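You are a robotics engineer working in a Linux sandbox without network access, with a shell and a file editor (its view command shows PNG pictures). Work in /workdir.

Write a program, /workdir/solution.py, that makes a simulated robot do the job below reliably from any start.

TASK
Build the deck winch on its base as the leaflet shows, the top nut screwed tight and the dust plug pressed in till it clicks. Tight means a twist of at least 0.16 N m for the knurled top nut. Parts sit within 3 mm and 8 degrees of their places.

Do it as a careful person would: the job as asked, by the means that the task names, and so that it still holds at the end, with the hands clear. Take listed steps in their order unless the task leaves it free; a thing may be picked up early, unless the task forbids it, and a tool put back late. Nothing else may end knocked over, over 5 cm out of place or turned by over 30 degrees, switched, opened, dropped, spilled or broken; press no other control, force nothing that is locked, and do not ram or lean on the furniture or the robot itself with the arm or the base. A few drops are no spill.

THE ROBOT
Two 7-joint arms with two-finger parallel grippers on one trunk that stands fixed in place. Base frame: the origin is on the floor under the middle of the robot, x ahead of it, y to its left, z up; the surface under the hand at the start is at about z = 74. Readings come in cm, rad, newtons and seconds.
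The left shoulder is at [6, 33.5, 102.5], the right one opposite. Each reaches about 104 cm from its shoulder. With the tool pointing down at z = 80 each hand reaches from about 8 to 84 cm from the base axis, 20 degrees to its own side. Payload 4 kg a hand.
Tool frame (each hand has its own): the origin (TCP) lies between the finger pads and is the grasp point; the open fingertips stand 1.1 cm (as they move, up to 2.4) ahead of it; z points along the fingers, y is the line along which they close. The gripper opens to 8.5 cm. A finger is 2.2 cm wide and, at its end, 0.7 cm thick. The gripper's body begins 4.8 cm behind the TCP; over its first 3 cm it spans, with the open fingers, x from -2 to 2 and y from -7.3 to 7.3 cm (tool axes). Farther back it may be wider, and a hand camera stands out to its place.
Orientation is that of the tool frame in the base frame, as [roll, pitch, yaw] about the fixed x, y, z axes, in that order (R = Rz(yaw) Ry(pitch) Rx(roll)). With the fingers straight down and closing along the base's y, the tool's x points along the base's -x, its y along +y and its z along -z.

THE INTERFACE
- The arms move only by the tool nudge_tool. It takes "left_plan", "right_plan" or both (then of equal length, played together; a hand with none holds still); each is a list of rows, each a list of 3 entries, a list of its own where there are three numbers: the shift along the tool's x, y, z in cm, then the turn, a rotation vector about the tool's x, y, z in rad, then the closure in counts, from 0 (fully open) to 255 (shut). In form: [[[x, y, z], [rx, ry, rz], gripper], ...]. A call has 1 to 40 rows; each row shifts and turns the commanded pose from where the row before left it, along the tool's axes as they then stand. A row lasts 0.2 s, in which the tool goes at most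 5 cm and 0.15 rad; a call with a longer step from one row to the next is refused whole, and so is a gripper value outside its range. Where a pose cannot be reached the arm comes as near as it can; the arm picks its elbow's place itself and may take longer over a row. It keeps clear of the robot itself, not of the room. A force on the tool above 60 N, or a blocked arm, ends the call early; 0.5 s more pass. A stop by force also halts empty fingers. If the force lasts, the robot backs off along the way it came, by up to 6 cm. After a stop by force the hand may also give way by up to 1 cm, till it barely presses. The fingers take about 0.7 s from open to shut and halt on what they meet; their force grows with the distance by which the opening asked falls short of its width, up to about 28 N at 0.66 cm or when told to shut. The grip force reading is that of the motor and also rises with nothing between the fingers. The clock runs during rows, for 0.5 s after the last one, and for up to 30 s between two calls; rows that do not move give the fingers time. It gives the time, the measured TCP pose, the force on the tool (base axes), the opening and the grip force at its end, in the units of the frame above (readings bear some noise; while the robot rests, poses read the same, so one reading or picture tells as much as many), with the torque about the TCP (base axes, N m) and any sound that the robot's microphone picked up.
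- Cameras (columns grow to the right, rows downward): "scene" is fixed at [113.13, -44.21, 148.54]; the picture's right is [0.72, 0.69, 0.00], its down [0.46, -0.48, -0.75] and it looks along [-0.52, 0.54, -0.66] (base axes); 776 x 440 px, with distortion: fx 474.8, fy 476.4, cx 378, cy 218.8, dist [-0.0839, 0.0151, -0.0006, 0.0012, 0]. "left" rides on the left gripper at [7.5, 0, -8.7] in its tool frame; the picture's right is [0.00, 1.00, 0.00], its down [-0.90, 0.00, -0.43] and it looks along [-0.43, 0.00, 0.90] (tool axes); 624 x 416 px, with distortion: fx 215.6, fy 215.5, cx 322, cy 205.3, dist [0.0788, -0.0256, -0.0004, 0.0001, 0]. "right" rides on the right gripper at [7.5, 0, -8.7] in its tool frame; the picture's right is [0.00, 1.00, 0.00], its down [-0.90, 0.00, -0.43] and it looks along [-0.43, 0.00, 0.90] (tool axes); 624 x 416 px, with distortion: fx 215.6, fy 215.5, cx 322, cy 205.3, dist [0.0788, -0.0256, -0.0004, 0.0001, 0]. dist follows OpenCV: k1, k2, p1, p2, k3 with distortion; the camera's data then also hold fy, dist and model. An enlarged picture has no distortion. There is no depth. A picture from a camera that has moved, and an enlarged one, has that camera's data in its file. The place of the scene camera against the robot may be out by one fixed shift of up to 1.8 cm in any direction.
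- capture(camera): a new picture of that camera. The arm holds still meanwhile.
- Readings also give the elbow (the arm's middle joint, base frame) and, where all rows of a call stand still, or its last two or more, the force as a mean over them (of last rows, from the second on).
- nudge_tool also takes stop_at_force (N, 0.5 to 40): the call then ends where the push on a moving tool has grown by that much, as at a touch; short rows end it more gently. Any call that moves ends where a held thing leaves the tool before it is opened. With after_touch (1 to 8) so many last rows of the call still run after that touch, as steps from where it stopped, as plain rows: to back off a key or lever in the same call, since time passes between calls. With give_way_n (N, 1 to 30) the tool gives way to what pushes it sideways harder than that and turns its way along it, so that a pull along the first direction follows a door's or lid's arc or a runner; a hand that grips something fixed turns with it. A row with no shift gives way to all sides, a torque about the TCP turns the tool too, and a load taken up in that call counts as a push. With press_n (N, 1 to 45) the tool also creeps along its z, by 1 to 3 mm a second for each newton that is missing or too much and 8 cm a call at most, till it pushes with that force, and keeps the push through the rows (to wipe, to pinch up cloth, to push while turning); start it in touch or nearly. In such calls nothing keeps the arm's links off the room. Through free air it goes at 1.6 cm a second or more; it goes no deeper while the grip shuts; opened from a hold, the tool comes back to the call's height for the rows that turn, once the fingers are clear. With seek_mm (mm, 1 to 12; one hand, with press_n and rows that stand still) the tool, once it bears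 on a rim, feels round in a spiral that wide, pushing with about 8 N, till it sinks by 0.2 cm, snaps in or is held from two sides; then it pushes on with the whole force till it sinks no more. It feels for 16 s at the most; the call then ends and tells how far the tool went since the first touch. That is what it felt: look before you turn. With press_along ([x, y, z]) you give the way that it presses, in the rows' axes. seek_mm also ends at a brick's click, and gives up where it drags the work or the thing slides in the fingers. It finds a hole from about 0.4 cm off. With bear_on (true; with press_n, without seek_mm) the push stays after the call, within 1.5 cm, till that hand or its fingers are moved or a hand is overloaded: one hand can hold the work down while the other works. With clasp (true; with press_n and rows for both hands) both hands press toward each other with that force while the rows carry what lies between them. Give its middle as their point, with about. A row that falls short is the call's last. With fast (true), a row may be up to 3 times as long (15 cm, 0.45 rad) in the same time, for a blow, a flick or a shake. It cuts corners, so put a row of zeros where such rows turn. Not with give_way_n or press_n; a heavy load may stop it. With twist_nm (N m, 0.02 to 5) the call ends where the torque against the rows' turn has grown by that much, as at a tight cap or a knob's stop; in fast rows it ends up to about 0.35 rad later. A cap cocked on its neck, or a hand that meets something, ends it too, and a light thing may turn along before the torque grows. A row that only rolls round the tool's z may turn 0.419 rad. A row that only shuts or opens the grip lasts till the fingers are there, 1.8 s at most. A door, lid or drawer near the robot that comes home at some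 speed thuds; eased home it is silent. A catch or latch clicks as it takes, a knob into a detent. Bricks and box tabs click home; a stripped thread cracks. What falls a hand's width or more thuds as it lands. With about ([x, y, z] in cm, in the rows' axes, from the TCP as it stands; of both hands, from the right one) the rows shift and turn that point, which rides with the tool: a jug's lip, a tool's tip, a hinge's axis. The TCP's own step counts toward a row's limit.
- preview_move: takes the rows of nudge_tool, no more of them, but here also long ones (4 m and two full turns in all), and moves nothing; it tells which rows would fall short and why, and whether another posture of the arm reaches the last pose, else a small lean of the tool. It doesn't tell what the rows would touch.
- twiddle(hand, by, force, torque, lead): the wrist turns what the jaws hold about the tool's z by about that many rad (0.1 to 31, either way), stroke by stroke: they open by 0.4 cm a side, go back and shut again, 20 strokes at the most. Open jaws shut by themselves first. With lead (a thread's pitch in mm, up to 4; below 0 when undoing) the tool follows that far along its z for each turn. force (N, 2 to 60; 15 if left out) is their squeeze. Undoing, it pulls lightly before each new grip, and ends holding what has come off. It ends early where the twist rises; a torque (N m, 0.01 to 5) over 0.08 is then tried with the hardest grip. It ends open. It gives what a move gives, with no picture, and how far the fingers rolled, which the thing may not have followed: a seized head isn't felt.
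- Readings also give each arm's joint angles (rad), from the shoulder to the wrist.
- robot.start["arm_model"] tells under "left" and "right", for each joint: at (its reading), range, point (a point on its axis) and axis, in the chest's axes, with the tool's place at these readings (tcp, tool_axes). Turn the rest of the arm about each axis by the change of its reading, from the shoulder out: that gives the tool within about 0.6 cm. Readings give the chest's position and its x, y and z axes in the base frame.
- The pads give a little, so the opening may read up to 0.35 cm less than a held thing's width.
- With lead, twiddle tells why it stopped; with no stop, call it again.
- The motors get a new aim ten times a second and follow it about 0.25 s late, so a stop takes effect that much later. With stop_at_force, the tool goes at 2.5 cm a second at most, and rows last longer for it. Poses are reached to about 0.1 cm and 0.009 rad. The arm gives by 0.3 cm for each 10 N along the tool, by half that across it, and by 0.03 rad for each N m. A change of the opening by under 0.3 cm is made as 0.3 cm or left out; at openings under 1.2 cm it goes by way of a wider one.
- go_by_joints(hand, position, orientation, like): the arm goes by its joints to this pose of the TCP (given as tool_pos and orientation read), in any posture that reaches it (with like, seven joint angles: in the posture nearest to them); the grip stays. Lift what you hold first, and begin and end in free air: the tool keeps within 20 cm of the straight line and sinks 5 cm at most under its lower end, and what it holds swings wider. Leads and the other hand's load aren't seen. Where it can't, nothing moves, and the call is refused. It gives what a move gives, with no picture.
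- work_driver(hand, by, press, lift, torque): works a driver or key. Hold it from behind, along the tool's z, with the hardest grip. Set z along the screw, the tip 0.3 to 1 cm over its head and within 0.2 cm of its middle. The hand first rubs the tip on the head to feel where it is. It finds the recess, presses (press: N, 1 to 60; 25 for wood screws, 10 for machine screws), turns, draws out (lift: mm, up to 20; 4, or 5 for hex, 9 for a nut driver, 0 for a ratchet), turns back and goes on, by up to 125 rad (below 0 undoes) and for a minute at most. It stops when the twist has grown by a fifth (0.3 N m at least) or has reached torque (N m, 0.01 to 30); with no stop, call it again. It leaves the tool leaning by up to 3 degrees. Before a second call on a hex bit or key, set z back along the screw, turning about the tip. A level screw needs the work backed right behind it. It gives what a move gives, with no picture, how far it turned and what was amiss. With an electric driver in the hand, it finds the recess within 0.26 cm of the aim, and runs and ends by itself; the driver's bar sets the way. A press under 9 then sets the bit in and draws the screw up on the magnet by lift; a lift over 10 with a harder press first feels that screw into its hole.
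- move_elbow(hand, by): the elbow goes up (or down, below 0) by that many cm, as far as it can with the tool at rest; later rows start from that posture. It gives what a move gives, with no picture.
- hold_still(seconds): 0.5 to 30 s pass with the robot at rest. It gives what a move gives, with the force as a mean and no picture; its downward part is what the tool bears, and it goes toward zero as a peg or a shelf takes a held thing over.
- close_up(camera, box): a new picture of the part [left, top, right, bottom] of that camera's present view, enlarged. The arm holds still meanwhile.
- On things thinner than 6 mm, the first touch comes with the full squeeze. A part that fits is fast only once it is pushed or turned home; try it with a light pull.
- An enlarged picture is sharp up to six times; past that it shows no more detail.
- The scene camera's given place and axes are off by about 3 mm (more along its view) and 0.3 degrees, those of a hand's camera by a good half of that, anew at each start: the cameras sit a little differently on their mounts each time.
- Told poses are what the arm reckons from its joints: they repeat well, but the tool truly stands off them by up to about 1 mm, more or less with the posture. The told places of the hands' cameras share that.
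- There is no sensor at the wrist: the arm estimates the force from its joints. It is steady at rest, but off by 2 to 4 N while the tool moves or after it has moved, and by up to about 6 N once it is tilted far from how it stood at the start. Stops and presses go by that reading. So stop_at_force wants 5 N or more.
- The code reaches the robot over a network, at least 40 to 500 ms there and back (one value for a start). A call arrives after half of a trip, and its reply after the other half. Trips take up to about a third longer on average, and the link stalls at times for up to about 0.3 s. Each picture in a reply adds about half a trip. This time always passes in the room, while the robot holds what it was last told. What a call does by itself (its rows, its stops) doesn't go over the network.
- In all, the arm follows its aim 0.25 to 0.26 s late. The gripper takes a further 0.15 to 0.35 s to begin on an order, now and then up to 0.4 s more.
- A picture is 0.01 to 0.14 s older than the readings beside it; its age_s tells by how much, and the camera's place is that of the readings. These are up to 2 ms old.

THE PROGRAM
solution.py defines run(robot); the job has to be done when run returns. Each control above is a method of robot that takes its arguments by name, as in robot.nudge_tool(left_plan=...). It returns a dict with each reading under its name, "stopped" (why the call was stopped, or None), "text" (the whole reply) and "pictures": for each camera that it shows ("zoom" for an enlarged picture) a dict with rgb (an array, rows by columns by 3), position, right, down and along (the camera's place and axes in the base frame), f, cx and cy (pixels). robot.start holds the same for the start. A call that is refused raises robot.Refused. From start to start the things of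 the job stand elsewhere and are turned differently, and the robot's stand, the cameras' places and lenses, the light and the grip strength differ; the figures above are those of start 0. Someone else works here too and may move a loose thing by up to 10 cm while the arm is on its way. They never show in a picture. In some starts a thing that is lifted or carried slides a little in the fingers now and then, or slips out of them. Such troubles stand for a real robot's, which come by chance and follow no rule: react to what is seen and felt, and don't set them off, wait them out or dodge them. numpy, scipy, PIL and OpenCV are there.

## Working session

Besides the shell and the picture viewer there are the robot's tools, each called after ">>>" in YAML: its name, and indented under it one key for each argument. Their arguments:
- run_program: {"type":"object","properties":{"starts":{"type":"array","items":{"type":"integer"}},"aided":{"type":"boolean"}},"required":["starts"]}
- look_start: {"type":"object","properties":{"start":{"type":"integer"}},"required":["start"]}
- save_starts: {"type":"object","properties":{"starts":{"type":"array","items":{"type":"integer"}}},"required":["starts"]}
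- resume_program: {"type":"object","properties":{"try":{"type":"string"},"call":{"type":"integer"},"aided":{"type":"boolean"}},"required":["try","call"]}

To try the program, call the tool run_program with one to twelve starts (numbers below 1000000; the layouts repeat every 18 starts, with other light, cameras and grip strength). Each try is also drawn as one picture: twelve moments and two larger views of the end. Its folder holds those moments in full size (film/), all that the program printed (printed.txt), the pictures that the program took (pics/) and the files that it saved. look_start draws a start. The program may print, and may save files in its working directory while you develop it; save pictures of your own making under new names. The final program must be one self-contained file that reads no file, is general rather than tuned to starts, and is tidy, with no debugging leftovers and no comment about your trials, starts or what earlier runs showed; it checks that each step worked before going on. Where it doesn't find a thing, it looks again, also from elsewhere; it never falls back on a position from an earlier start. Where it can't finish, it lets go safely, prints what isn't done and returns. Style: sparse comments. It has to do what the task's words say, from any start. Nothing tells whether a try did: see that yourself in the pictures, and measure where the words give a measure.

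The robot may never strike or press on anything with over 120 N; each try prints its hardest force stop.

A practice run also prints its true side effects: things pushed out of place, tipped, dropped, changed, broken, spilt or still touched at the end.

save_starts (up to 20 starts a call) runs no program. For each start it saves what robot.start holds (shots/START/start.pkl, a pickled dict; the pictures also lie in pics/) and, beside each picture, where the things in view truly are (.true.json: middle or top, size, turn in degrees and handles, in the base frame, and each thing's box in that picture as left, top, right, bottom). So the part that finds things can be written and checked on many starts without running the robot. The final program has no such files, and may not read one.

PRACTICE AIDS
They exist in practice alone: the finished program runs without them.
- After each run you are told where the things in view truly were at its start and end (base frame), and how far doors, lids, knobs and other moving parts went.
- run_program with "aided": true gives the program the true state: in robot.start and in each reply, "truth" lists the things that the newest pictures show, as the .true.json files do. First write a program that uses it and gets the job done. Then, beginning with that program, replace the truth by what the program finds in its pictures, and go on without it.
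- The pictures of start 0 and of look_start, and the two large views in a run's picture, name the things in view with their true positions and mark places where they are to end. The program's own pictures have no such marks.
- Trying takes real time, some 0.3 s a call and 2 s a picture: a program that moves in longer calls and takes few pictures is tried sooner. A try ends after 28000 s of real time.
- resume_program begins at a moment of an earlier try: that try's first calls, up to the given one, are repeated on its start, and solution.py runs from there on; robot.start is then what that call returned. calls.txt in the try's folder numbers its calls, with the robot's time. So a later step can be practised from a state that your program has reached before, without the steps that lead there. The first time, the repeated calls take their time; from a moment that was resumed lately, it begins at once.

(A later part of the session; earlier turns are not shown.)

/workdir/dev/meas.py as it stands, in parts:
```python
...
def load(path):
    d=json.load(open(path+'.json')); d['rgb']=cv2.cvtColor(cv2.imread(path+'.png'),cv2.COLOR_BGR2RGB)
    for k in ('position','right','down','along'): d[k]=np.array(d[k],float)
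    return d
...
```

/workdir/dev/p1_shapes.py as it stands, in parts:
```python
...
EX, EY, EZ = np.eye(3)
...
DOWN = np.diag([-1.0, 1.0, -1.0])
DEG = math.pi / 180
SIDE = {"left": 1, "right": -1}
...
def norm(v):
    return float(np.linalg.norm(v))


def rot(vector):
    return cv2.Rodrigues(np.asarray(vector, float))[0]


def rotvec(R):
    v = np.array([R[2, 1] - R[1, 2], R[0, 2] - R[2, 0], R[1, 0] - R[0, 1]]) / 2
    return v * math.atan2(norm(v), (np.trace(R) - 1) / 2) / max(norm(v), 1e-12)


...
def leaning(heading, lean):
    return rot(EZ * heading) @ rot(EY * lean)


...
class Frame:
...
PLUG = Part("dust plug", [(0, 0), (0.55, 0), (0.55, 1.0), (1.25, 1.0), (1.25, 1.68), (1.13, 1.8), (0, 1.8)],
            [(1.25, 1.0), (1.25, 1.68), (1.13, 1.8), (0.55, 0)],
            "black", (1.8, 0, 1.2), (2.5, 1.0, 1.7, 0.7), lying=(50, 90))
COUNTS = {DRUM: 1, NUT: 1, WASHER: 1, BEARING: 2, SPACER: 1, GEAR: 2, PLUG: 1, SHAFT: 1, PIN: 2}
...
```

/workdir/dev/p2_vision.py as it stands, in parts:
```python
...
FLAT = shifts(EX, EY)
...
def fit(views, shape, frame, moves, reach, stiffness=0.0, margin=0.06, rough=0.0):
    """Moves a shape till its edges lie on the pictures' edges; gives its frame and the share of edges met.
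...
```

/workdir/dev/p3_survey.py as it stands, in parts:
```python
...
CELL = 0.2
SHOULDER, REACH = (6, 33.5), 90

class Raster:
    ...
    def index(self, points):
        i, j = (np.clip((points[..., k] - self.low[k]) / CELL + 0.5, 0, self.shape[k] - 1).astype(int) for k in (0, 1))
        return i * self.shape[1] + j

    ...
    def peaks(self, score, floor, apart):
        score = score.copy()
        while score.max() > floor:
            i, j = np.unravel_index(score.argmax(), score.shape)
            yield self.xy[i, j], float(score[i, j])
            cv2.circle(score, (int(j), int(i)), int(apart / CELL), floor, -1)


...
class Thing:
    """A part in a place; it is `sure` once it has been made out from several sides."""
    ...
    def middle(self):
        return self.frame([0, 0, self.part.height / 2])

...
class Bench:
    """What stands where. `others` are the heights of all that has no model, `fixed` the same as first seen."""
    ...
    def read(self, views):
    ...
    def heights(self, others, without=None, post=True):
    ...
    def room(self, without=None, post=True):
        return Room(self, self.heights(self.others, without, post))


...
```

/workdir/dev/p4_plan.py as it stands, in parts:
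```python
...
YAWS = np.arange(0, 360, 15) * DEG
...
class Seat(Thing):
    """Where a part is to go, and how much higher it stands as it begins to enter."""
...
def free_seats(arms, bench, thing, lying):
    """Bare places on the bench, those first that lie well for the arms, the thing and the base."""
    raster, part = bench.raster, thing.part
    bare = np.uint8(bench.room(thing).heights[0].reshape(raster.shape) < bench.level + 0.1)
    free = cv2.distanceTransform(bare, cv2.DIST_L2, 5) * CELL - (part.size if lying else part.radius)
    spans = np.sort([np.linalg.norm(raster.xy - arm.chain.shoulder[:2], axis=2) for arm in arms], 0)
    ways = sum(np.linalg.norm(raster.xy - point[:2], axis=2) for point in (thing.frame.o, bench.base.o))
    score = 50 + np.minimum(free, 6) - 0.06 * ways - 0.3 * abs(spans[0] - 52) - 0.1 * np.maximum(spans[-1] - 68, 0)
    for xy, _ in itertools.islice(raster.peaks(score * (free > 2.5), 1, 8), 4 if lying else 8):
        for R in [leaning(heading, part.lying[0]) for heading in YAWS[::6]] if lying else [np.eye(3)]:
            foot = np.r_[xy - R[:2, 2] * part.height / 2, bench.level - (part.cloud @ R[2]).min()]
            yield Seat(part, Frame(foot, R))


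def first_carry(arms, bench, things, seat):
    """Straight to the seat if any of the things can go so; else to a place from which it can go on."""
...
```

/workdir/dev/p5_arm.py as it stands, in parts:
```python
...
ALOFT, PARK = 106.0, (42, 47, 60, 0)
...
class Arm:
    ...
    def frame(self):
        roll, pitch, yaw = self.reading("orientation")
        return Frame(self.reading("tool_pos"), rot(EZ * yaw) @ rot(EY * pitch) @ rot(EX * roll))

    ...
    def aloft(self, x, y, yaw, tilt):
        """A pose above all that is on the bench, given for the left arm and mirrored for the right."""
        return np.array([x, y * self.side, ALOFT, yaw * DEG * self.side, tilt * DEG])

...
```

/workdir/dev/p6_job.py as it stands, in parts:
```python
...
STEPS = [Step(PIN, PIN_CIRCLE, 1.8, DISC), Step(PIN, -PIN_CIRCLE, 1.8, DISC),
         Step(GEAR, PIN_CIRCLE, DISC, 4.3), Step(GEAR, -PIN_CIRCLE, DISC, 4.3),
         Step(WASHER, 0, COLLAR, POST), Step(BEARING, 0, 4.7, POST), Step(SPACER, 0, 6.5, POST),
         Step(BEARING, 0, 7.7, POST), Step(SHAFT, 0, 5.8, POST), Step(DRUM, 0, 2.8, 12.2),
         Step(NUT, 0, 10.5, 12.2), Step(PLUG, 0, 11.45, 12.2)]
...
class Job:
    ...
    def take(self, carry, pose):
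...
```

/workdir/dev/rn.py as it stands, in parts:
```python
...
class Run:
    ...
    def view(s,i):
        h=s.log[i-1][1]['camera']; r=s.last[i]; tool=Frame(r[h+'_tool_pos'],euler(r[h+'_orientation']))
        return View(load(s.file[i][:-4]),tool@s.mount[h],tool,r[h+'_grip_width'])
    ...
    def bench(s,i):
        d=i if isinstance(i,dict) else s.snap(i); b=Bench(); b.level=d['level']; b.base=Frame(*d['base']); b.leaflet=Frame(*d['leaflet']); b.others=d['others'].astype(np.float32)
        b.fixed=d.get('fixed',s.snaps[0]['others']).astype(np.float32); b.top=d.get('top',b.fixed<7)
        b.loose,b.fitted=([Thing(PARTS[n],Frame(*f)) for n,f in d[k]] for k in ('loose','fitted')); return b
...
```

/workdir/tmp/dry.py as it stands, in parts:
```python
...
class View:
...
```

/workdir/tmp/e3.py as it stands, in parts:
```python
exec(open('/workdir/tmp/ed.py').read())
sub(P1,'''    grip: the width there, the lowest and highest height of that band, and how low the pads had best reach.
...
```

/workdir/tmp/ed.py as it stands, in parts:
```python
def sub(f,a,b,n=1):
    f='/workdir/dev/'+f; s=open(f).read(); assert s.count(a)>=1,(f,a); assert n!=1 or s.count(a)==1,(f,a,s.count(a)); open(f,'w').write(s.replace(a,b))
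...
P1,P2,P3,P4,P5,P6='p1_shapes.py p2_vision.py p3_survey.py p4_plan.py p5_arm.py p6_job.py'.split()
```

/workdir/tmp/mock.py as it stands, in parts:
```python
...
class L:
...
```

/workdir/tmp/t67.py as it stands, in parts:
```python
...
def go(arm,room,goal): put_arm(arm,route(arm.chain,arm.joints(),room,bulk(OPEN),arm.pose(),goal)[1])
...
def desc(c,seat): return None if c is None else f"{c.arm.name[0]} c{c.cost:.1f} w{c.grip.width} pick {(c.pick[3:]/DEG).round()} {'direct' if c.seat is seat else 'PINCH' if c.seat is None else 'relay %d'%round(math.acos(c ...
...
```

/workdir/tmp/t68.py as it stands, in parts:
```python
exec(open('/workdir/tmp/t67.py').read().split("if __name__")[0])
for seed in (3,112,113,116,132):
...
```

View /workdir/tmp/a.png

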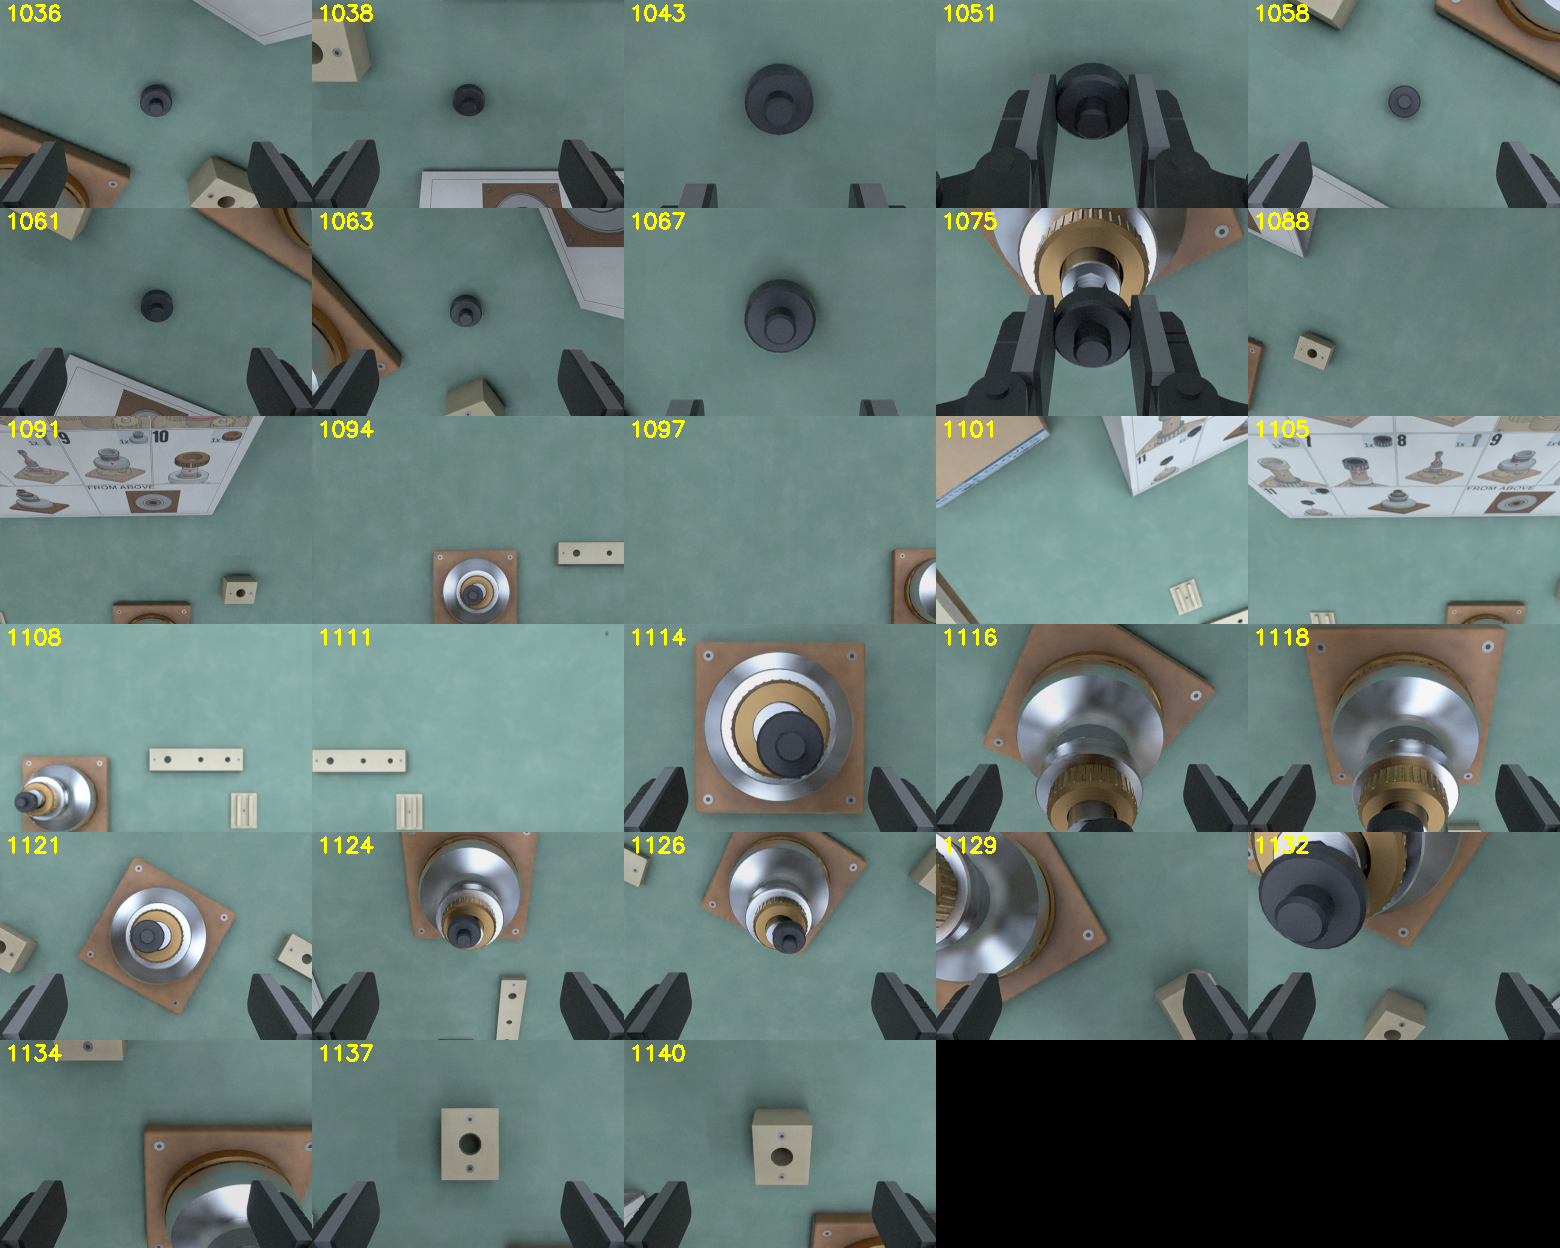

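```bash
cd /workdir && cat tmp/t67.py; cat tmp/dry.py; cat tmp/t52.py | head -40; cat tmp/ed.py
```

```text
"""fallen parts rolled against something: can they be taken?"""
exec(open('/workdir/tmp/mock.py').read().split("STEPS=[")[0])
cv2.setNumThreads(1)
def go(arm,room,goal): put_arm(arm,route(arm.chain,arm.joints(),room,bulk(OPEN),arm.pose(),goal)[1])
def case(seed):
    rng=np.random.default_rng(seed); s=int(rng.integers(18)); b=bench(s); b.fixed=b.others.copy(); link=L(pickle.load(open(f'/workdir/shots/{s}/start.pkl','rb'))); arms=[Arm(link,h) for h in SIDE]
    for a in arms: go(a,b.room(),a.aloft(*PARK)); a.parked=True
    i=int(rng.choice([0,1,0,1,2,3,4,5,6,7,8,10,11,11]))
    for st in STEPS[:i+1]:
        old=[t for t in b.loose if t.part is st.part][0]; b.loose.remove(old); seat=Seat(st.part,Frame(b.base([0,st.y,st.home])),st.entry-st.home)
        if st is not STEPS[i]: b.fitted.append(seat)
    part=seat.part; lean={PIN:[90],SHAFT:[85.4],PLUG:[50,180],WASHER:[0]}.get(part,[0,90]); R=leaning(rng.uniform(0,6.28),rng.choice(lean)*DEG)
    ground=b.heights(b.others); P=(part.cloud-EZ*part.height/2)@R.T
    def rest(xy): return (ground.take(b.raster.index(P+np.r_[xy,0]))-P[:,2]).max()
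    flat=-P[:,2].min()
    for _ in range(200):
        k=rng.random(); xy=old.frame.o[:2]*(1-k)+b.base.o[:2]*k+rng.normal(size=2); z=rest(xy)
        if min(abs(z-flat-b.level-h) for h in (0,PLATE,DISC))>0.06 or abs(ground.take(b.raster.index(np.r_[xy,0][None]))[0]-(z-flat))>0.06: continue
        d=rot(EZ*rng.uniform(0,6.28))[:2,0]*0.05
        for n in range(200):
            if abs(rest(xy+d)-z)>0.06: break
            xy=xy+d
        if n<199 and rest(xy+d)>z: break
    t=Thing(part,Frame(np.r_[xy,z]-R[:,2]*part.height/2,R),True); b.loose.append(t)
    return s,b,arms,t,seat
def desc(c,seat): return None if c is None else f"{c.arm.name[0]} c{c.cost:.1f} w{c.grip.width} pick {(c.pick[3:]/DEG).round()} {'direct' if c.seat is seat else 'PINCH' if c.seat is None else 'relay %d'%round(math.acos(c.seat.frame.R[2,2])/DEG)}"
if __name__=='__main__':
    for seed in eval(sys.argv[1]):
        s,b,arms,t,seat=case(seed); t0=time.time(); c=first_carry(arms,b,[t],seat); t1=time.time(); c=c or any_pinch(arms,b,t)
        print(seed,'L',s,t.part.name,(t.middle()-b.base.o).round(1),round(math.acos(np.clip(t.frame.R[2,2],-1,1))/DEG),desc(c,seat),round(t1-t0),round(time.time()-t1),flush=True)
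"""kinematic dry run of the whole job: no pictures, no contacts"""
exec(open('/workdir/tmp/mock.py').read().split("STEPS=[")[0])
from scipy.spatial.transform import Rotation as Rot
VERB=False; SHOW=('take',)
def note(*a):
    if VERB or str(a[0]).startswith(SHOW): print('  ',*[round(x,2) if isinstance(x,float) else x for x in a])
class Dry:
    class Refused(Exception): pass
    def __init__(s,st):
        s.start=st; s.r={k:v for k,v in st.items() if k not in('pictures','arm_model')}; s.chain={h:Chain(st,h) for h in SIDE}; s.n=0; s.clock=0; s.script={}; s.held={h:0 for h in SIDE}
        s.q={h:np.array(st[h+'_joint angles'],float) for h in SIDE}; s.maxsw=0
        for h in SIDE: s.put(h)
    def put(s,h):
        f=s.chain[h].forward(s.q[h])[0]; s.r[h+'_joint angles']=s.q[h].copy(); s.r[h+'_tool_pos']=f.o; s.r[h+'_orientation']=Rot.from_matrix(f.R).as_euler('xyz')
    def reply(s,**k): s.n+=1; return dict(s.r,**dict(dict(stopped=None),**k))
    def nudge_tool(s,stop_at_force=None,**plans):
        extra={}
        for key,rows in plans.items():
            if not key.endswith('_plan'): continue
            h=key[:-5]; c=s.chain[h]; goal=c.forward(s.q[h])[0]; assert 1<=len(rows)<=40,len(rows); s.clock+=0.7+0.2*len(rows)
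            for sh,tu,g in rows:
                assert norm(sh)<=5 and norm(tu)<=0.15,(sh,tu)
                goal=goal@Frame(sh,rot(tu))
                for _ in range(4):
                    tool,P,A=c.forward(s.q[h]); J=np.r_[np.cross(A,tool.o-P).T/100,A.T]
                    s.q[h]=s.q[h]+J.T@np.linalg.solve(J@J.T+1e-6*np.eye(6),np.r_[(goal.o-tool.o)/100,rotvec(goal.R@tool.R.T)])
                if (s.q[h]<c.low).any() or (s.q[h]>c.high).any(): print('   JOINT LIMIT',h,s.q[h])
            w=OPEN-g*0.0336
            if g==255:
                if not s.held[h] and len(rows)==1:
                    t=min(s.job.bench.loose+s.job.bench.fitted,key=lambda t:norm(t.middle()-goal.o)); s.held[h]=t.part.width*(norm(t.middle()-goal.o)<8)
                w=s.held[h]
            else: s.held[h]=0
            s.r[h+'_grip_width']=w; s.put(h)
            if stop_at_force and stop_at_force>12:
                extra['heard']='snap'
        return s.reply(**extra)
    def move_elbow(s,hand,by):
        c=s.chain[hand]; goal=c.forward(s.q[hand])[0]; s0=c.swivel(s.q[hand])
        for _ in range(100):
            tool,P,A=c.forward(s.q[hand]); J=np.r_[np.cross(A,tool.o-P).T/100,A.T]; n=np.linalg.svd(J)[2][-1]
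            q=max((s.q[hand]+k*0.03*n for k in (-1,0,1)),key=lambda q:c.forward(q)[1][3][2])
            tool=c.forward(q)[0]; s.q[hand]=q+J.T@np.linalg.solve(J@J.T+1e-6*np.eye(6),np.r_[(goal.o-tool.o)/100,rotvec(goal.R@tool.R.T)])
        s.put(hand); print('   elbow',hand,round(s0/DEG),round(c.swivel(s.q[hand])/DEG)); return s.reply()
    def twiddle(s,**k): return s.reply(**{'stopped':'the twist at the wrist rose to the torque asked for','fingers rolled':18.9})
    def capture(s,camera,**k): return s.reply(pictures={camera:s.start['pictures'][camera],'zoom':s.start['pictures'][camera]})
    close_up=capture
    def hold_still(s,**k): return s.reply()
class View:
    def __init__(s,p,camera,*a,**k): s.camera=camera
def fit(views,shape,frame,*a,**k): return frame,0.6
Arm.calibrate=lambda s:None
def contrast(*a): return 1.0
def dry(s,prepare=None):
    robot=Dry(pickle.load(open(f'/workdir/shots/{s}/start.pkl','rb'))); job=robot.job=Job(robot); b0=bench(s)
    def read(views):
        if job.bench.base is None: job.bench.base,job.bench.leaflet,job.bench.others,job.bench.loose=b0.base,b0.leaflet,b0.others,b0.loose; job.bench.fixed=b0.others.copy()
        return True
    job.bench.read=read
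    if prepare: prepare(job,robot)
    t=time.time(); job.build(); job.withdraw(); print('layout',s,'calls',robot.n,'clock',round(robot.clock),'cpu',round(time.time()-t,1))
if __name__=='__main__':
    def prep(job,robot):
        ins=job.insert; n=[0]
        def insert(c):
            n[0]+=1
            if n[0] in (2,7): raise Trouble('test')
            ins(c)
        job.insert=insert
    for s in map(int,sys.argv[1:]): dry(s,prep)
exec(open('/workdir/dev/rn.py').read())
from scipy.spatial.transform import Rotation as Rot
class L:
    def __init__(s,st): s.readings=dict(st)
def arms_at(R,sn):
    st=dict(R.start); st['pictures']={h:dict(p,rgb=np.zeros((416,624,3))) for h,p in st['pictures'].items()}
    link=L(st); arms=[Arm(link,h) for h in SIDE]; link.readings=dict(R.last[sn['call']])
    for a,d in zip(arms,sn['arms']): a.turned,a.parked,a.mid_yaw,a.mount=d['turned'],d['parked'],d['mid_yaw'],Frame(*d['mount'])
    return arms
def desc(c,seat): return None if c is None else f"{c.arm.name[0]} c{c.cost:.1f} off {c.grip.offset.round(2)} tilt {c.grip.tilt/DEG:.0f} pick {(c.pick[3:]/DEG).round()} {'direct' if c.seat is seat else 'relay %s %d'%(c.seat.frame.o.round(),tilt_of(c.seat))}"
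if __name__=='__main__':
  for d in sorted(glob.glob('runs/023_*')):
    R=Run(d[5:])
    for l in R.notes:
        if 'cannot be taken' in l:
            call=int(l[1:l.index(']')]); sn=[s for s in R.snaps if s['label']=='pick_for' and s['call']<=call][-1]
            b=R.bench(sn); seat=seat_of(sn); things=[t for t in b.loose if t.part is seat.part]; t0=time.time()
            c=first_carry(arms_at(R,sn),b,things,seat)
            print(d[14:],call,sn['call'],seat.part.name,[(t.middle().round(1),tilt_of(t)) for t in things],desc(c,seat),round(time.time()-t0))
def sub(f,a,b,n=1):
    f='/workdir/dev/'+f; s=open(f).read(); assert s.count(a)>=1,(f,a); assert n!=1 or s.count(a)==1,(f,a,s.count(a)); open(f,'w').write(s.replace(a,b))
def between(f,a,b,new):
    f='/workdir/dev/'+f; s=open(f).read(); i=s.index(a); j=s.index(b,i) if b else len(s); open(f,'w').write(s[:i]+new+s[j:])
P1,P2,P3,P4,P5,P6='p1_shapes.py p2_vision.py p3_survey.py p4_plan.py p5_arm.py p6_job.py'.split()
```

```bash
cd /workdir && cat > tmp/t90.py <<'E'
"""each part in each resting attitude on a free spot: the whole chain of carries"""
exec(open('/workdir/tmp/t67.py').read().split("if __name__")[0])
def setup(s,i,lean,rng,gap=2.0):
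    b=bench(s); b.fixed=b.others.copy(); link=L(pickle.load(open(f'/workdir/shots/{s}/start.pkl','rb'))); arms=[Arm(link,h) for h in SIDE]
    for a in arms: go(a,b.room(),a.aloft(*PARK)); a.parked=True
    for st in STEPS[:i+1]:
        old=[t for t in b.loose if t.part is st.part][0]; b.loose.remove(old); seat=Seat(st.part,Frame(b.base([0,st.y,st.home])),st.entry-st.home)
        if st is not STEPS[i]: b.fitted.append(seat)
    part=seat.part; R=leaning(rng.uniform(0,6.28),lean*DEG); ground=b.heights(b.others).reshape(b.raster.shape)
    free=cv2.distanceTransform(np.uint8(ground<b.level+0.1),cv2.DIST_L2,5)*CELL
    for n in range(2000):
        k=rng.random(); xy=old.frame.o[:2]*(1-k)+b.base.o[:2]*k+rng.normal(size=2)*(2+n/100)
        if free.take(b.raster.index(np.r_[xy,0][None]))[0]>part.size+gap: break
    t=Thing(part,Frame(np.r_[xy-R[:2,2]*part.height/2,b.level-(part.cloud@R[2]).min()],R),True); b.loose.append(t)
    return b,arms,t,seat
def chain(b,arms,t,seat):
    out=[]; t0=time.time()
    for _ in range(4):
        c=first_carry(arms,b,[t],seat); out.append(desc(c,seat)+('' if c is None else ' put %d'%(c.put[4]/DEG)) if c else 'NONE')
        if c is None or c.seat is seat: break
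        t.frame=c.seat.frame
    return ' | '.join(out)+' %ds'%(time.time()-t0)
if __name__=='__main__':
    for i,lean in eval(sys.argv[1]):
        for seed in eval(sys.argv[2]):
            rng=np.random.default_rng(seed); s=int(rng.integers(18)); b,arms,t,seat=setup(s,i,lean,rng)
            print(seed,'L',s,t.part.name,lean,t.middle()[:2].round(),chain(b,arms,t,seat),flush=True)
E
(timeout 500 python3 tmp/t90.py "[(11,180),(11,90),(11,50)]" "range(4)" > tmp/o1.txt 2>&1 &
timeout 500 python3 tmp/t90.py "[(0,90),(8,85.4),(9,114),(9,180)]" "range(4)" > tmp/o2.txt 2>&1; wait); cat tmp/o1.txt tmp/o2.txt
```

```text
0 L 15 dust plug 180 [43. -6.] NONE 2s
1 L 8 dust plug 180 [61.  7.] NONE 2s
2 L 15 dust plug 180 [45. -6.] NONE 2s
3 L 14 dust plug 180 [61.  1.] NONE 2s
0 L 15 dust plug 90 [43. -6.] r c3.5 w2.5 pick [-263.   30.] direct put -59 0s
1 L 8 dust plug 90 [61.  7.] l c3.4 w2.5 pick [162.   0.] relay 50 put 40 | r c2.2 w2.5 pick [-180.  -26.] direct put 24 3s
2 L 15 dust plug 90 [45. -6.] r c3.4 w2.5 pick [-253.   30.] direct put -59 0s
3 L 14 dust plug 90 [61.  1.] r c3.2 w2.5 pick [-95.   0.] relay 50 put 40 | l c2.7 w2.5 pick [90. 38.] direct put -12 3s
0 L 15 dust plug 50 [43. -6.] r c1.9 w2.5 pick [-83. -38.] direct put 12 0s
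1 L 8 dust plug 50 [61.  7.] l c3.6 w2.5 pick [162.  -2.] direct put 48 0s
2 L 15 dust plug 50 [45. -6.] r c1.8 w2.5 pick [-73. -38.] direct put 12 0s
3 L 14 dust plug 50 [61.  1.] l c2.5 w2.5 pick [85. 14.] direct put -36 0s
0 L 15 gear pin 90 [ 42. -11.] r c15.3 w0.8 pick [-83.  54.] direct put -36 0s
1 L 8 gear pin 90 [64. -1.] r c15.9 w0.8 pick [-198.   54.] direct put -36 0s
2 L 15 gear pin 90 [45. -9.] r c19.6 w0.8 pick [-245.   54.] direct put -36 0s
3 L 14 gear pin 90 [75.  2.] r c11.5 w0.8 pick [-95.  54.] relay 0 put -36 | l c3.8 w0.8 pick [255. -12.] direct put -12 2s
0 L 15 drive shaft 85.4 [ 52. -32.] r c3.5 w2.2 pick [-263.   25.] direct put -59 0s
1 L 8 drive shaft 85.4 [72.  2.] r c3.9 w2.2 pick [-198.   35.] relay 85 put 34 | r c3.6 w2.2 pick [-180.  -25.] direct put 59 3s
2 L 15 drive shaft 85.4 [ 47. -29.] r c3.4 w2.2 pick [-253.   25.] direct put -59 0s
3 L 14 drive shaft 85.4 [69. 28.] l c2.9 w2.2 pick [85. 25.] direct put -59 0s
0 L 15 drum 114 [ 60. -43.] r c3.4 w5.8 pick [-263.   54.] direct put -59 0s
1 L 8 drum 114 [ 59. -27.] r c2.1 w5.8 pick [-18.  -6.] relay 114 put -5 | r c3.3 w5.8 pick [-90.  54.] direct put -59 6s
2 L 15 drum 114 [ 59. -41.] r c3.8 w5.8 pick [-253.   54.] direct put -59 0s
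3 L 14 drum 114 [63. 41.] l c4.6 w5.8 pick [265. -54.] direct put 59 0s
0 L 15 drum 180 [ 60. -43.] r c4.5 w5.8 pick [-90.  60.] relay 114 put -5 | r c3.0 w5.8 pick [-90.  54.] direct put -59 4s
1 L 8 drum 180 [ 59. -27.] r c4.4 w5.8 pick [-90.  60.] relay 114 put -5 | r c3.3 w5.8 pick [-90.  54.] direct put -59 5s
2 L 15 drum 180 [ 59. -41.] r c4.4 w5.8 pick [-90.  60.] relay 114 put -5 | r c3.0 w5.8 pick [-90.  54.] direct put -59 5s
3 L 14 drum 180 [63. 41.] l c4.5 w5.8 pick [105.  60.] relay 114 put -5 | l c4.1 w5.8 pick [270. -54.] direct put 59 4s
```

```bash
cd /workdir && grep -h "did not get" runs/025_*/printed.txt runs/024_*/printed.txt 2>/dev/null | sort | uniq -c; python3 - <<'E'
import glob,cv2,numpy as np,re
ims=[]
for s in (101,102,106):
    d=f'runs/027_start{s}/pics/'
    full=sorted(int(f.split('/')[-1].split('_')[0]) for f in glob.glob(d+'*_left.png'))
    z=sorted(int(f.split('/')[-1].split('_')[0]) for f in glob.glob(d+'*_zoom.png'))
    firsts=[f for f in full[1::4]][1:3]
    print(s,full[:20],firsts)
    for f in firsts:
        before=max(k for k in z if k<f-1)
        after=[k for k in z if k>f+22][:4]
        for k in [before]+after:
            im=cv2.resize(cv2.imread(d+f'{k:03d}_zoom.png'),(312,208),interpolation=cv2.INTER_AREA); im=np.uint8(255*(im/255.)**0.7); cv2.putText(im,f'{s}:{k}',(5,20),0,0.7,(0,255,255),2); ims.append(im)
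cv2.imwrite('tmp/a.png',np.vstack([np.hstack(ims[i:i+5]) for i in range(0,len(ims),5)]))
E
```

```text
      1 Trouble: the jaws did not get the dust plug.
      3 Trouble: the jaws did not get the gear.
      1 Trouble: the jaws did not get the roller bearing.
      1 Trouble: the jaws did not get the thrust washer.
101 [0, 6, 10, 14, 17, 99, 103, 106, 110] [99]
102 [0, 6, 10, 14, 17, 193, 196, 200, 203, 348, 351, 354, 357] [193, 348]
106 [0, 6, 10, 14, 17, 148, 151, 155, 158, 189, 193, 196, 199, 407, 410, 413, 416, 621, 624, 627] [148, 189]
```

View /workdir/tmp/a.png

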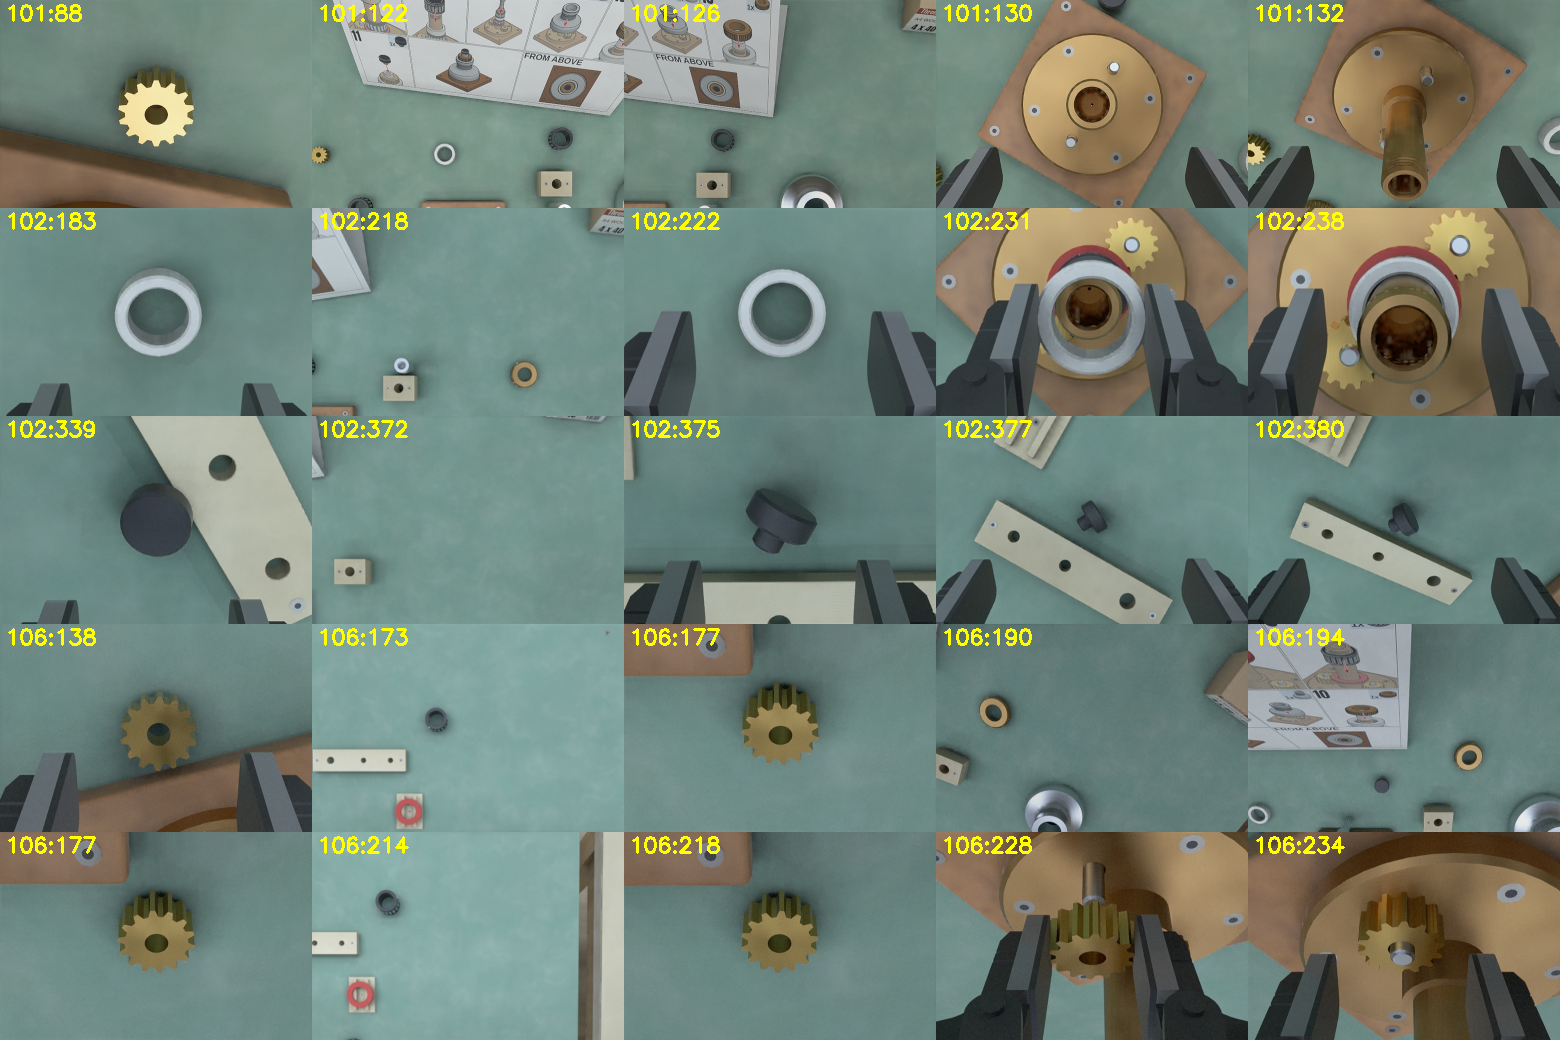

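```bash
cd /workdir && python3 - <<'E'
exec(open('/workdir/tmp/ed.py').read())
sub(P3,"SHOULDER, REACH = (6, 33.5), 90","SHOULDER, REACH = (6, 33.5), 100")
sub(P4,"""    for xy, _ in itertools.islice(raster.peaks(score * (free > 2.5), 1, 8), 4 if lying else 8):
        for R in [leaning(heading, part.lying[0]) for heading in YAWS[::6]] if lying else [np.eye(3)]:
""","""    attitudes = [leaning(heading, lean) for lean in part.lying for heading in YAWS[::6]] if lying else [np.eye(3)]
    for xy, _ in itertools.islice(raster.peaks(score * (free > 2.5), 1, 8), 4 if lying else 8):
        for R in attitudes:
""")
E
cat > tmp/t91.py <<'E'
exec(open('/workdir/tmp/t90.py').read().split("if __name__")[0])
for i in (5,2,0,11,6,10):
  for xy in [(92.2,3.6),(95,0),(98,10),(101,30)]:
    rng=np.random.default_rng(0); b,arms,t,seat=setup(0,i,0,rng); t.frame=Frame(np.r_[xy,b.level]); 
    print(t.part.name,xy,round(norm(np.abs(xy)-[6,33.5]),1),chain(b,arms,t,seat),flush=True)
E
(timeout 500 python3 tmp/t90.py "[(11,180)]" "range(10)" > tmp/o1.txt 2>&1 &
timeout 500 python3 tmp/t91.py > tmp/o2.txt 2>&1; wait); cat tmp/o1.txt tmp/o2.txt
```

```text
0 L 15 dust plug 180 [43. -6.] l c7.2 w2.5 pick [75. 60.] relay 90 put -29 | r c3.6 w2.5 pick [-270.   30.] direct put -59 5s
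1 L 8 dust plug 180 [61.  7.] l c7.2 w2.5 pick [75. 60.] relay 90 put -29 | r c3.5 w2.5 pick [-270.   30.] direct put -59 4s
2 L 15 dust plug 180 [45. -6.] r c7.1 w2.5 pick [-90.  60.] relay 90 put -29 | r c3.5 w2.5 pick [-90.  30.] direct put -59 6s
3 L 14 dust plug 180 [61.  1.] r c6.4 w2.5 pick [-90.  60.] relay 90 put -29 | r c4.3 w2.5 pick [-90.  30.] direct put -59 6s
4 L 13 dust plug 180 [45.  4.] l c6.5 w2.5 pick [75. 60.] relay 90 put -29 | l c3.4 w2.5 pick [90. 30.] direct put -59 4s
5 L 12 dust plug 180 [56.  6.] l c6.9 w2.5 pick [60. 60.] relay 90 put -29 | r c3.6 w2.5 pick [-270.   30.] direct put -59 2s
6 L 8 dust plug 180 [63.  3.] l c6.9 w2.5 pick [90. 60.] relay 90 put -29 | r c3.5 w2.5 pick [-270.   30.] direct put -59 4s
7 L 17 dust plug 180 [63.  3.] l c7.1 w2.5 pick [120.  60.] relay 90 put -29 | r c3.1 w2.5 pick [-90. -30.] direct put 59 4s
8 L 12 dust plug 180 [54.  4.] l c7.6 w2.5 pick [75. 60.] relay 90 put -29 | r c3.6 w2.5 pick [-270.   30.] direct put -59 2s
9 L 7 dust plug 180 [47.  8.] l c6.5 w2.5 pick [90. 60.] relay 90 put -29 | r c3.7 w2.5 pick [-270.   30.] direct put -59 3s
Traceback (most recent call last):
  File "/workdir/tmp/t91.py", line 1, in <module>
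    exec(open('/workdir/tmp/t90.py').read().split("if __name__")[0])
    ~~~~^^^^^^^^^^^^^^^^^^^^^^^^^^^^^^^^^^^^^^^^^^^^^^^^^^^^^^^^^^^^
  File "<string>", line 2
    exec(open('/workdir/tmp/t67.py').read().split("
                                                  ^
SyntaxError: unterminated string literal (detected at line 2)
```

```bash
cd /workdir && sed -i "1s/.*/exec(open('\/workdir\/tmp\/t90.py').read().rsplit('if __name__',1)[0])/" tmp/t91.py && timeout 550 python3 tmp/t91.py
```

```text
roller bearing (92.2, 3.6) 91.2 l c2.9 w3.6 pick [165.  48.] direct put 48 0s
roller bearing (95, 0) 95.1 r c4.6 w3.6 pick [-165.   60.] direct put 59 0s
roller bearing (98, 10) 95.0 NONE 16s
roller bearing (101, 30) 95.1 l c3.9 w3.6 pick [180.  60.] direct put 59 0s
gear (92.2, 3.6) 91.2 NONE 2s
gear (95, 0) 95.1 NONE 13s
gear (98, 10) 95.0 NONE 16s
gear (101, 30) 95.1 l c13.1 w2.8 pick [180.  60.] direct put 59 0s
gear pin (92.2, 3.6) 91.2 NONE 3s
gear pin (95, 0) 95.1 r c5.9 w0.8 pick [-165.   48.] relay 0 put 48 | l c3.3 w0.8 pick [270. -12.] direct put -12 5s
gear pin (98, 10) 95.0 NONE 22s
gear pin (101, 30) 95.1 l c12.7 w0.8 pick [180.  60.] direct put 59 0s
dust plug (92.2, 3.6) 91.2 l c3.6 w2.5 pick [165.  48.] direct put 48 0s
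dust plug (95, 0) 95.1 r c5.0 w2.5 pick [-165.   60.] direct put 59 0s
dust plug (98, 10) 95.0 l c4.2 w2.5 pick [150.  60.] relay 0 put 59 | l c1.4 w2.5 pick [ 45. -12.] direct put -12 7s
dust plug (101, 30) 95.1 l c4.2 w2.5 pick [180.  60.] direct put 59 0s
bearing spacer (92.2, 3.6) 91.2 l c3.4 w3.5 pick [165.  48.] direct put 48 0s
bearing spacer (95, 0) 95.1 r c5.1 w3.5 pick [-165.   60.] direct put 59 0s
bearing spacer (98, 10) 95.0 NONE 14s
bearing spacer (101, 30) 95.1 l c4.4 w3.5 pick [180.  60.] direct put 59 0s
top nut (92.2, 3.6) 91.2 l c3.4 w4.5 pick [165.  48.] direct put 48 0s
top nut (95, 0) 95.1 r c5.2 w4.5 pick [-150.   60.] direct put 59 0s
top nut (98, 10) 95.0 NONE 14s
top nut (101, 30) 95.1 l c7.7 w4.5 pick [  0. -48.] direct put -48 0s
```

```bash
cd /workdir && cat > tmp/t92.py <<'E'
"""first survey of recorded runs: are all parts found?"""
exec(open('/workdir/dev/rn.py').read())
cv2.setNumThreads(1)
def survey_views(R):
    views=[]
    for i,(n,k,r,p) in enumerate(R.log[:40],1):
        if n=='capture': views+=[R.view(i),R.view(i+1)]
    return views[:16]
if __name__=='__main__':
  for d in sorted(sum((glob.glob('runs/'+g) for g in sys.argv[1:]),[])):
    R=Run(d[5:]); b=Bench(); b.read(survey_views(R))
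    n=collections.Counter(t.part for t in b.loose)
    print(d[5:],'missing',[p.name for p in COUNTS if n[p]<COUNTS[p]],'doubtful',[t.part.name for t in b.doubtful],flush=True)
E
(timeout 550 python3 tmp/t92.py "025_*" > tmp/o1.txt 2>&1 &
timeout 550 python3 tmp/t92.py "026_*" > tmp/o2.txt 2>&1; wait); cat tmp/o1.txt tmp/o2.txt
```

```text
025_start36 missing [] doubtful []
025_start37 missing [] doubtful []
025_start38 missing [] doubtful []
025_start39 missing [] doubtful []
025_start40 missing [] doubtful []
025_start41 missing [] doubtful []
025_start42 missing [] doubtful []
025_start43 missing [] doubtful []
025_start44 missing [] doubtful []
025_start45 missing [] doubtful []
025_start46 missing [] doubtful []
025_start47 missing [] doubtful []
026_start48 missing [] doubtful []
026_start49 missing [] doubtful []
026_start50 missing [] doubtful []
026_start51 missing [] doubtful []
026_start52 missing [] doubtful []
026_start53 missing [] doubtful []
026_start54 missing [] doubtful []
026_start55 missing [] doubtful []
026_start56 missing ['gear'] doubtful ['gear']
026_start57 missing [] doubtful []
026_start58 missing [] doubtful []
026_start59 missing [] doubtful []
```

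```bash
cd /workdir && cat dev/off.py | head -30; cat > tmp/t93.py <<'E'
exec(open('/workdir/dev/rn.py').read())
import json
def view(f):
    p=load(f[:-4]); R=np.stack([p[k] for k in ('right','down','along')],1); return View(p,Frame(p['position'],rot(rotvec(R)) if False else R))
for f in ['027_start106/pics/%03d_zoom.png'%i for i in (395,446,471,496,521,546,571,1018,1043,1067)]+['027_start102/pics/339_zoom.png']:
    v=view('runs/'+f); h,w=v.valid.shape; d=v.camera.R@np.linalg.solve(v.K,[w/2,h/2,1]); p=v.camera.o+d*(74.9-v.camera.o[2])/d[2]
    fr=Frame(np.r_[p[:2],74]); a,s=fit([v],PLUG,fr,FLAT,0.7); b,t=fit([v],PLUG,Frame(a(EZ*1.8),a.R@DOWN),FLAT,0.7)
    print(f,round(s,2),round(t,2),(b.o-a.o).round(2))
E
python3 tmp/t93.py; grep -h -A1 "take dust plug" runs/025_*/notes.txt | grep look
```

```text
import glob, json, pickle, sys, time
sys.path.insert(0,'/workdir/tmp'); sys.path.insert(0,'/workdir/dev')
for _f in sorted(glob.glob('/workdir/dev/p[0-9]_*.py')): exec(compile(open(_f).read(),_f,'exec'))
from meas import load
def note(*a): print(*a)
from mont import mont
np.set_printoptions(precision=3, suppress=True, linewidth=170)
def euler(o): return rot(EZ*o[2])@rot(EY*o[1])@rot(EX*o[0])
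_a=np.array([-.4302,0,.9027]); _a/=norm(_a)
def nominal(h): return Frame([7.507,0,-8.709 if h=='left' else -8.752],np.stack([EY,np.cross(_a,EY),_a],1))
def shots(run):
    log=pickle.load(open(run+'/log.pkl','rb')); files=sorted(glob.glob(run+'/pics/*.png'))[3:]; out=[]; last=None
    for n,k,r,p in log:
        if 'left_tool_pos' in r: last=r
        if p:
            h=k['camera']; f=files.pop(0)
            out.append(dict(h=h,pic=load(f[:-4]),box=k.get('box'),tool=None if h=='scene' else Frame(last[h+'_tool_pos'],euler(last[h+'_orientation'])),w=last.get(h+'_grip_width'),f=f))
    return out
def overlay(v,shape,frame,margin=0.06,gamma=1,col=(0,0,255),im=None,k=1):
    if im is None: im=cv2.resize(cv2.cvtColor((255*(np.clip(v.rgb,0,255)/255)**gamma).astype(np.uint8),cv2.COLOR_RGB2BGR),None,fx=k,fy=k,interpolation=cv2.INTER_CUBIC)
    P=frame(shape.edges(frame.inverse()(v.camera.o))[0]); P=P[v.sees(P,margin)]
    for u in (v.pixels(P)+.5)*k-.5: cv2.circle(im,(int(round(u[0])),int(round(u[1]))),1,col,-1)
    return im
RUNS={int(d.split('start')[1])%18:d for d in glob.glob('/workdir/runs/007_*')+glob.glob('/workdir/runs/019_*')+glob.glob('/workdir/runs/020_*')}
def truth(s):
    T={}
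    for f in glob.glob(f'/workdir/shots/{s%18}/pics/*.true.json'):
        for t in json.load(open(f))['things']: T[(t['name'],tuple(t['centre']))]=t
    return list(T.values())
def bgr(v,gamma=1): return cv2.cvtColor((255*(np.clip(v.rgb,0,255)/255)**gamma).astype(np.uint8),cv2.COLOR_RGB2BGR)
027_start106/pics/395_zoom.png 0.75 0.37 [-0.11  0.12  1.8 ]
027_start106/pics/446_zoom.png 0.38 0.6 [-0.34  0.11  1.8 ]
027_start106/pics/471_zoom.png 0.38 0.62 [-0.36  0.04  1.8 ]
027_start106/pics/496_zoom.png 0.4 0.65 [ 0.1  -0.34  1.8 ]
027_start106/pics/521_zoom.png 0.29 0.59 [-0.23 -0.35  1.8 ]
027_start106/pics/546_zoom.png 0.28 0.63 [-0.15 -0.41  1.8 ]
027_start106/pics/571_zoom.png 0.28 0.61 [-0.4  -0.17  1.8 ]
027_start106/pics/1018_zoom.png 0.4 0.6 [0.35 0.15 1.8 ]
027_start106/pics/1043_zoom.png 0.39 0.59 [-0.35  0.1   1.8 ]
027_start106/pics/1067_zoom.png 0.32 0.33 [0.19 0.36 1.8 ]
027_start102/pics/339_zoom.png 0.38 0.31 [0.23 0.38 1.8 ]
[285]  look [ 0.13 -0.    0.  ] 1.29 0.69
[239]  look [-0.01  0.06  0.  ] 1.06 0.69
[236]  look [ 0.11 -0.05  0.  ] 2.27 0.79
[256]  look [-0.15  0.04  0.  ] 1.93 0.76
[249]  look [-0.03 -0.13  0.  ] 2.60 0.62
[241]  look [ 0.08 -0.05  0.  ] 1.08 0.68
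[300]  look [-0.02 -0.08  0.  ] 0.71 0.66
[239]  look [0.09 0.09 0.  ] 0.77 0.68
[275]  look [0.02 0.07 0.  ] 0.95 0.83
[523]  look [-0.01  0.01  0.  ] 0.77 0.64
[316]  look [-0.13 -0.05  0.  ] 0.98 0.81
[330]  look [-0.12  0.02  0.  ] 0.46 0.69
[268]  look [ 0.07 -0.02  0.  ] 0.62 0.81
```

```bash
cd /workdir && python3 - <<'E'
import glob,re,collections
S=collections.defaultdict(list)
for f in glob.glob('runs/02[45]_*/notes.txt'):
    part=None
    for l in open(f):
        m=re.match(r'\[\d+\] take (.*?) (left|right)',l)
        if m: part=m[1]
        if re.match(r'\[\d+\]  look',l): S[part].append(float(l.split()[-1]))
for p,v in S.items(): print(p,len(v),sorted(v)[:9])
E
```

```text
gear pin 24 [0.58, 0.59, 0.62, 0.63, 0.65, 0.65, 0.65, 0.65, 0.66]
gear 35 [0.24, 0.31, 0.34, 0.36, 0.36, 0.37, 0.37, 0.38, 0.38]
thrust washer 14 [0.56, 0.57, 0.58, 0.6, 0.63, 0.63, 0.63, 0.64, 0.64]
roller bearing 26 [0.46, 0.48, 0.48, 0.49, 0.5, 0.51, 0.51, 0.52, 0.52]
bearing spacer 12 [0.57, 0.64, 0.65, 0.68, 0.68, 0.72, 0.72, 0.74, 0.74]
drive shaft 12 [0.46, 0.54, 0.55, 0.56, 0.56, 0.57, 0.58, 0.58, 0.62]
drum 13 [0.52, 0.58, 0.62, 0.62, 0.64, 0.64, 0.64, 0.64, 0.69]
top nut 12 [0.63, 0.66, 0.67, 0.69, 0.7, 0.7, 0.71, 0.71, 0.72]
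dust plug 13 [0.62, 0.64, 0.66, 0.68, 0.68, 0.69, 0.69, 0.69, 0.76]
```

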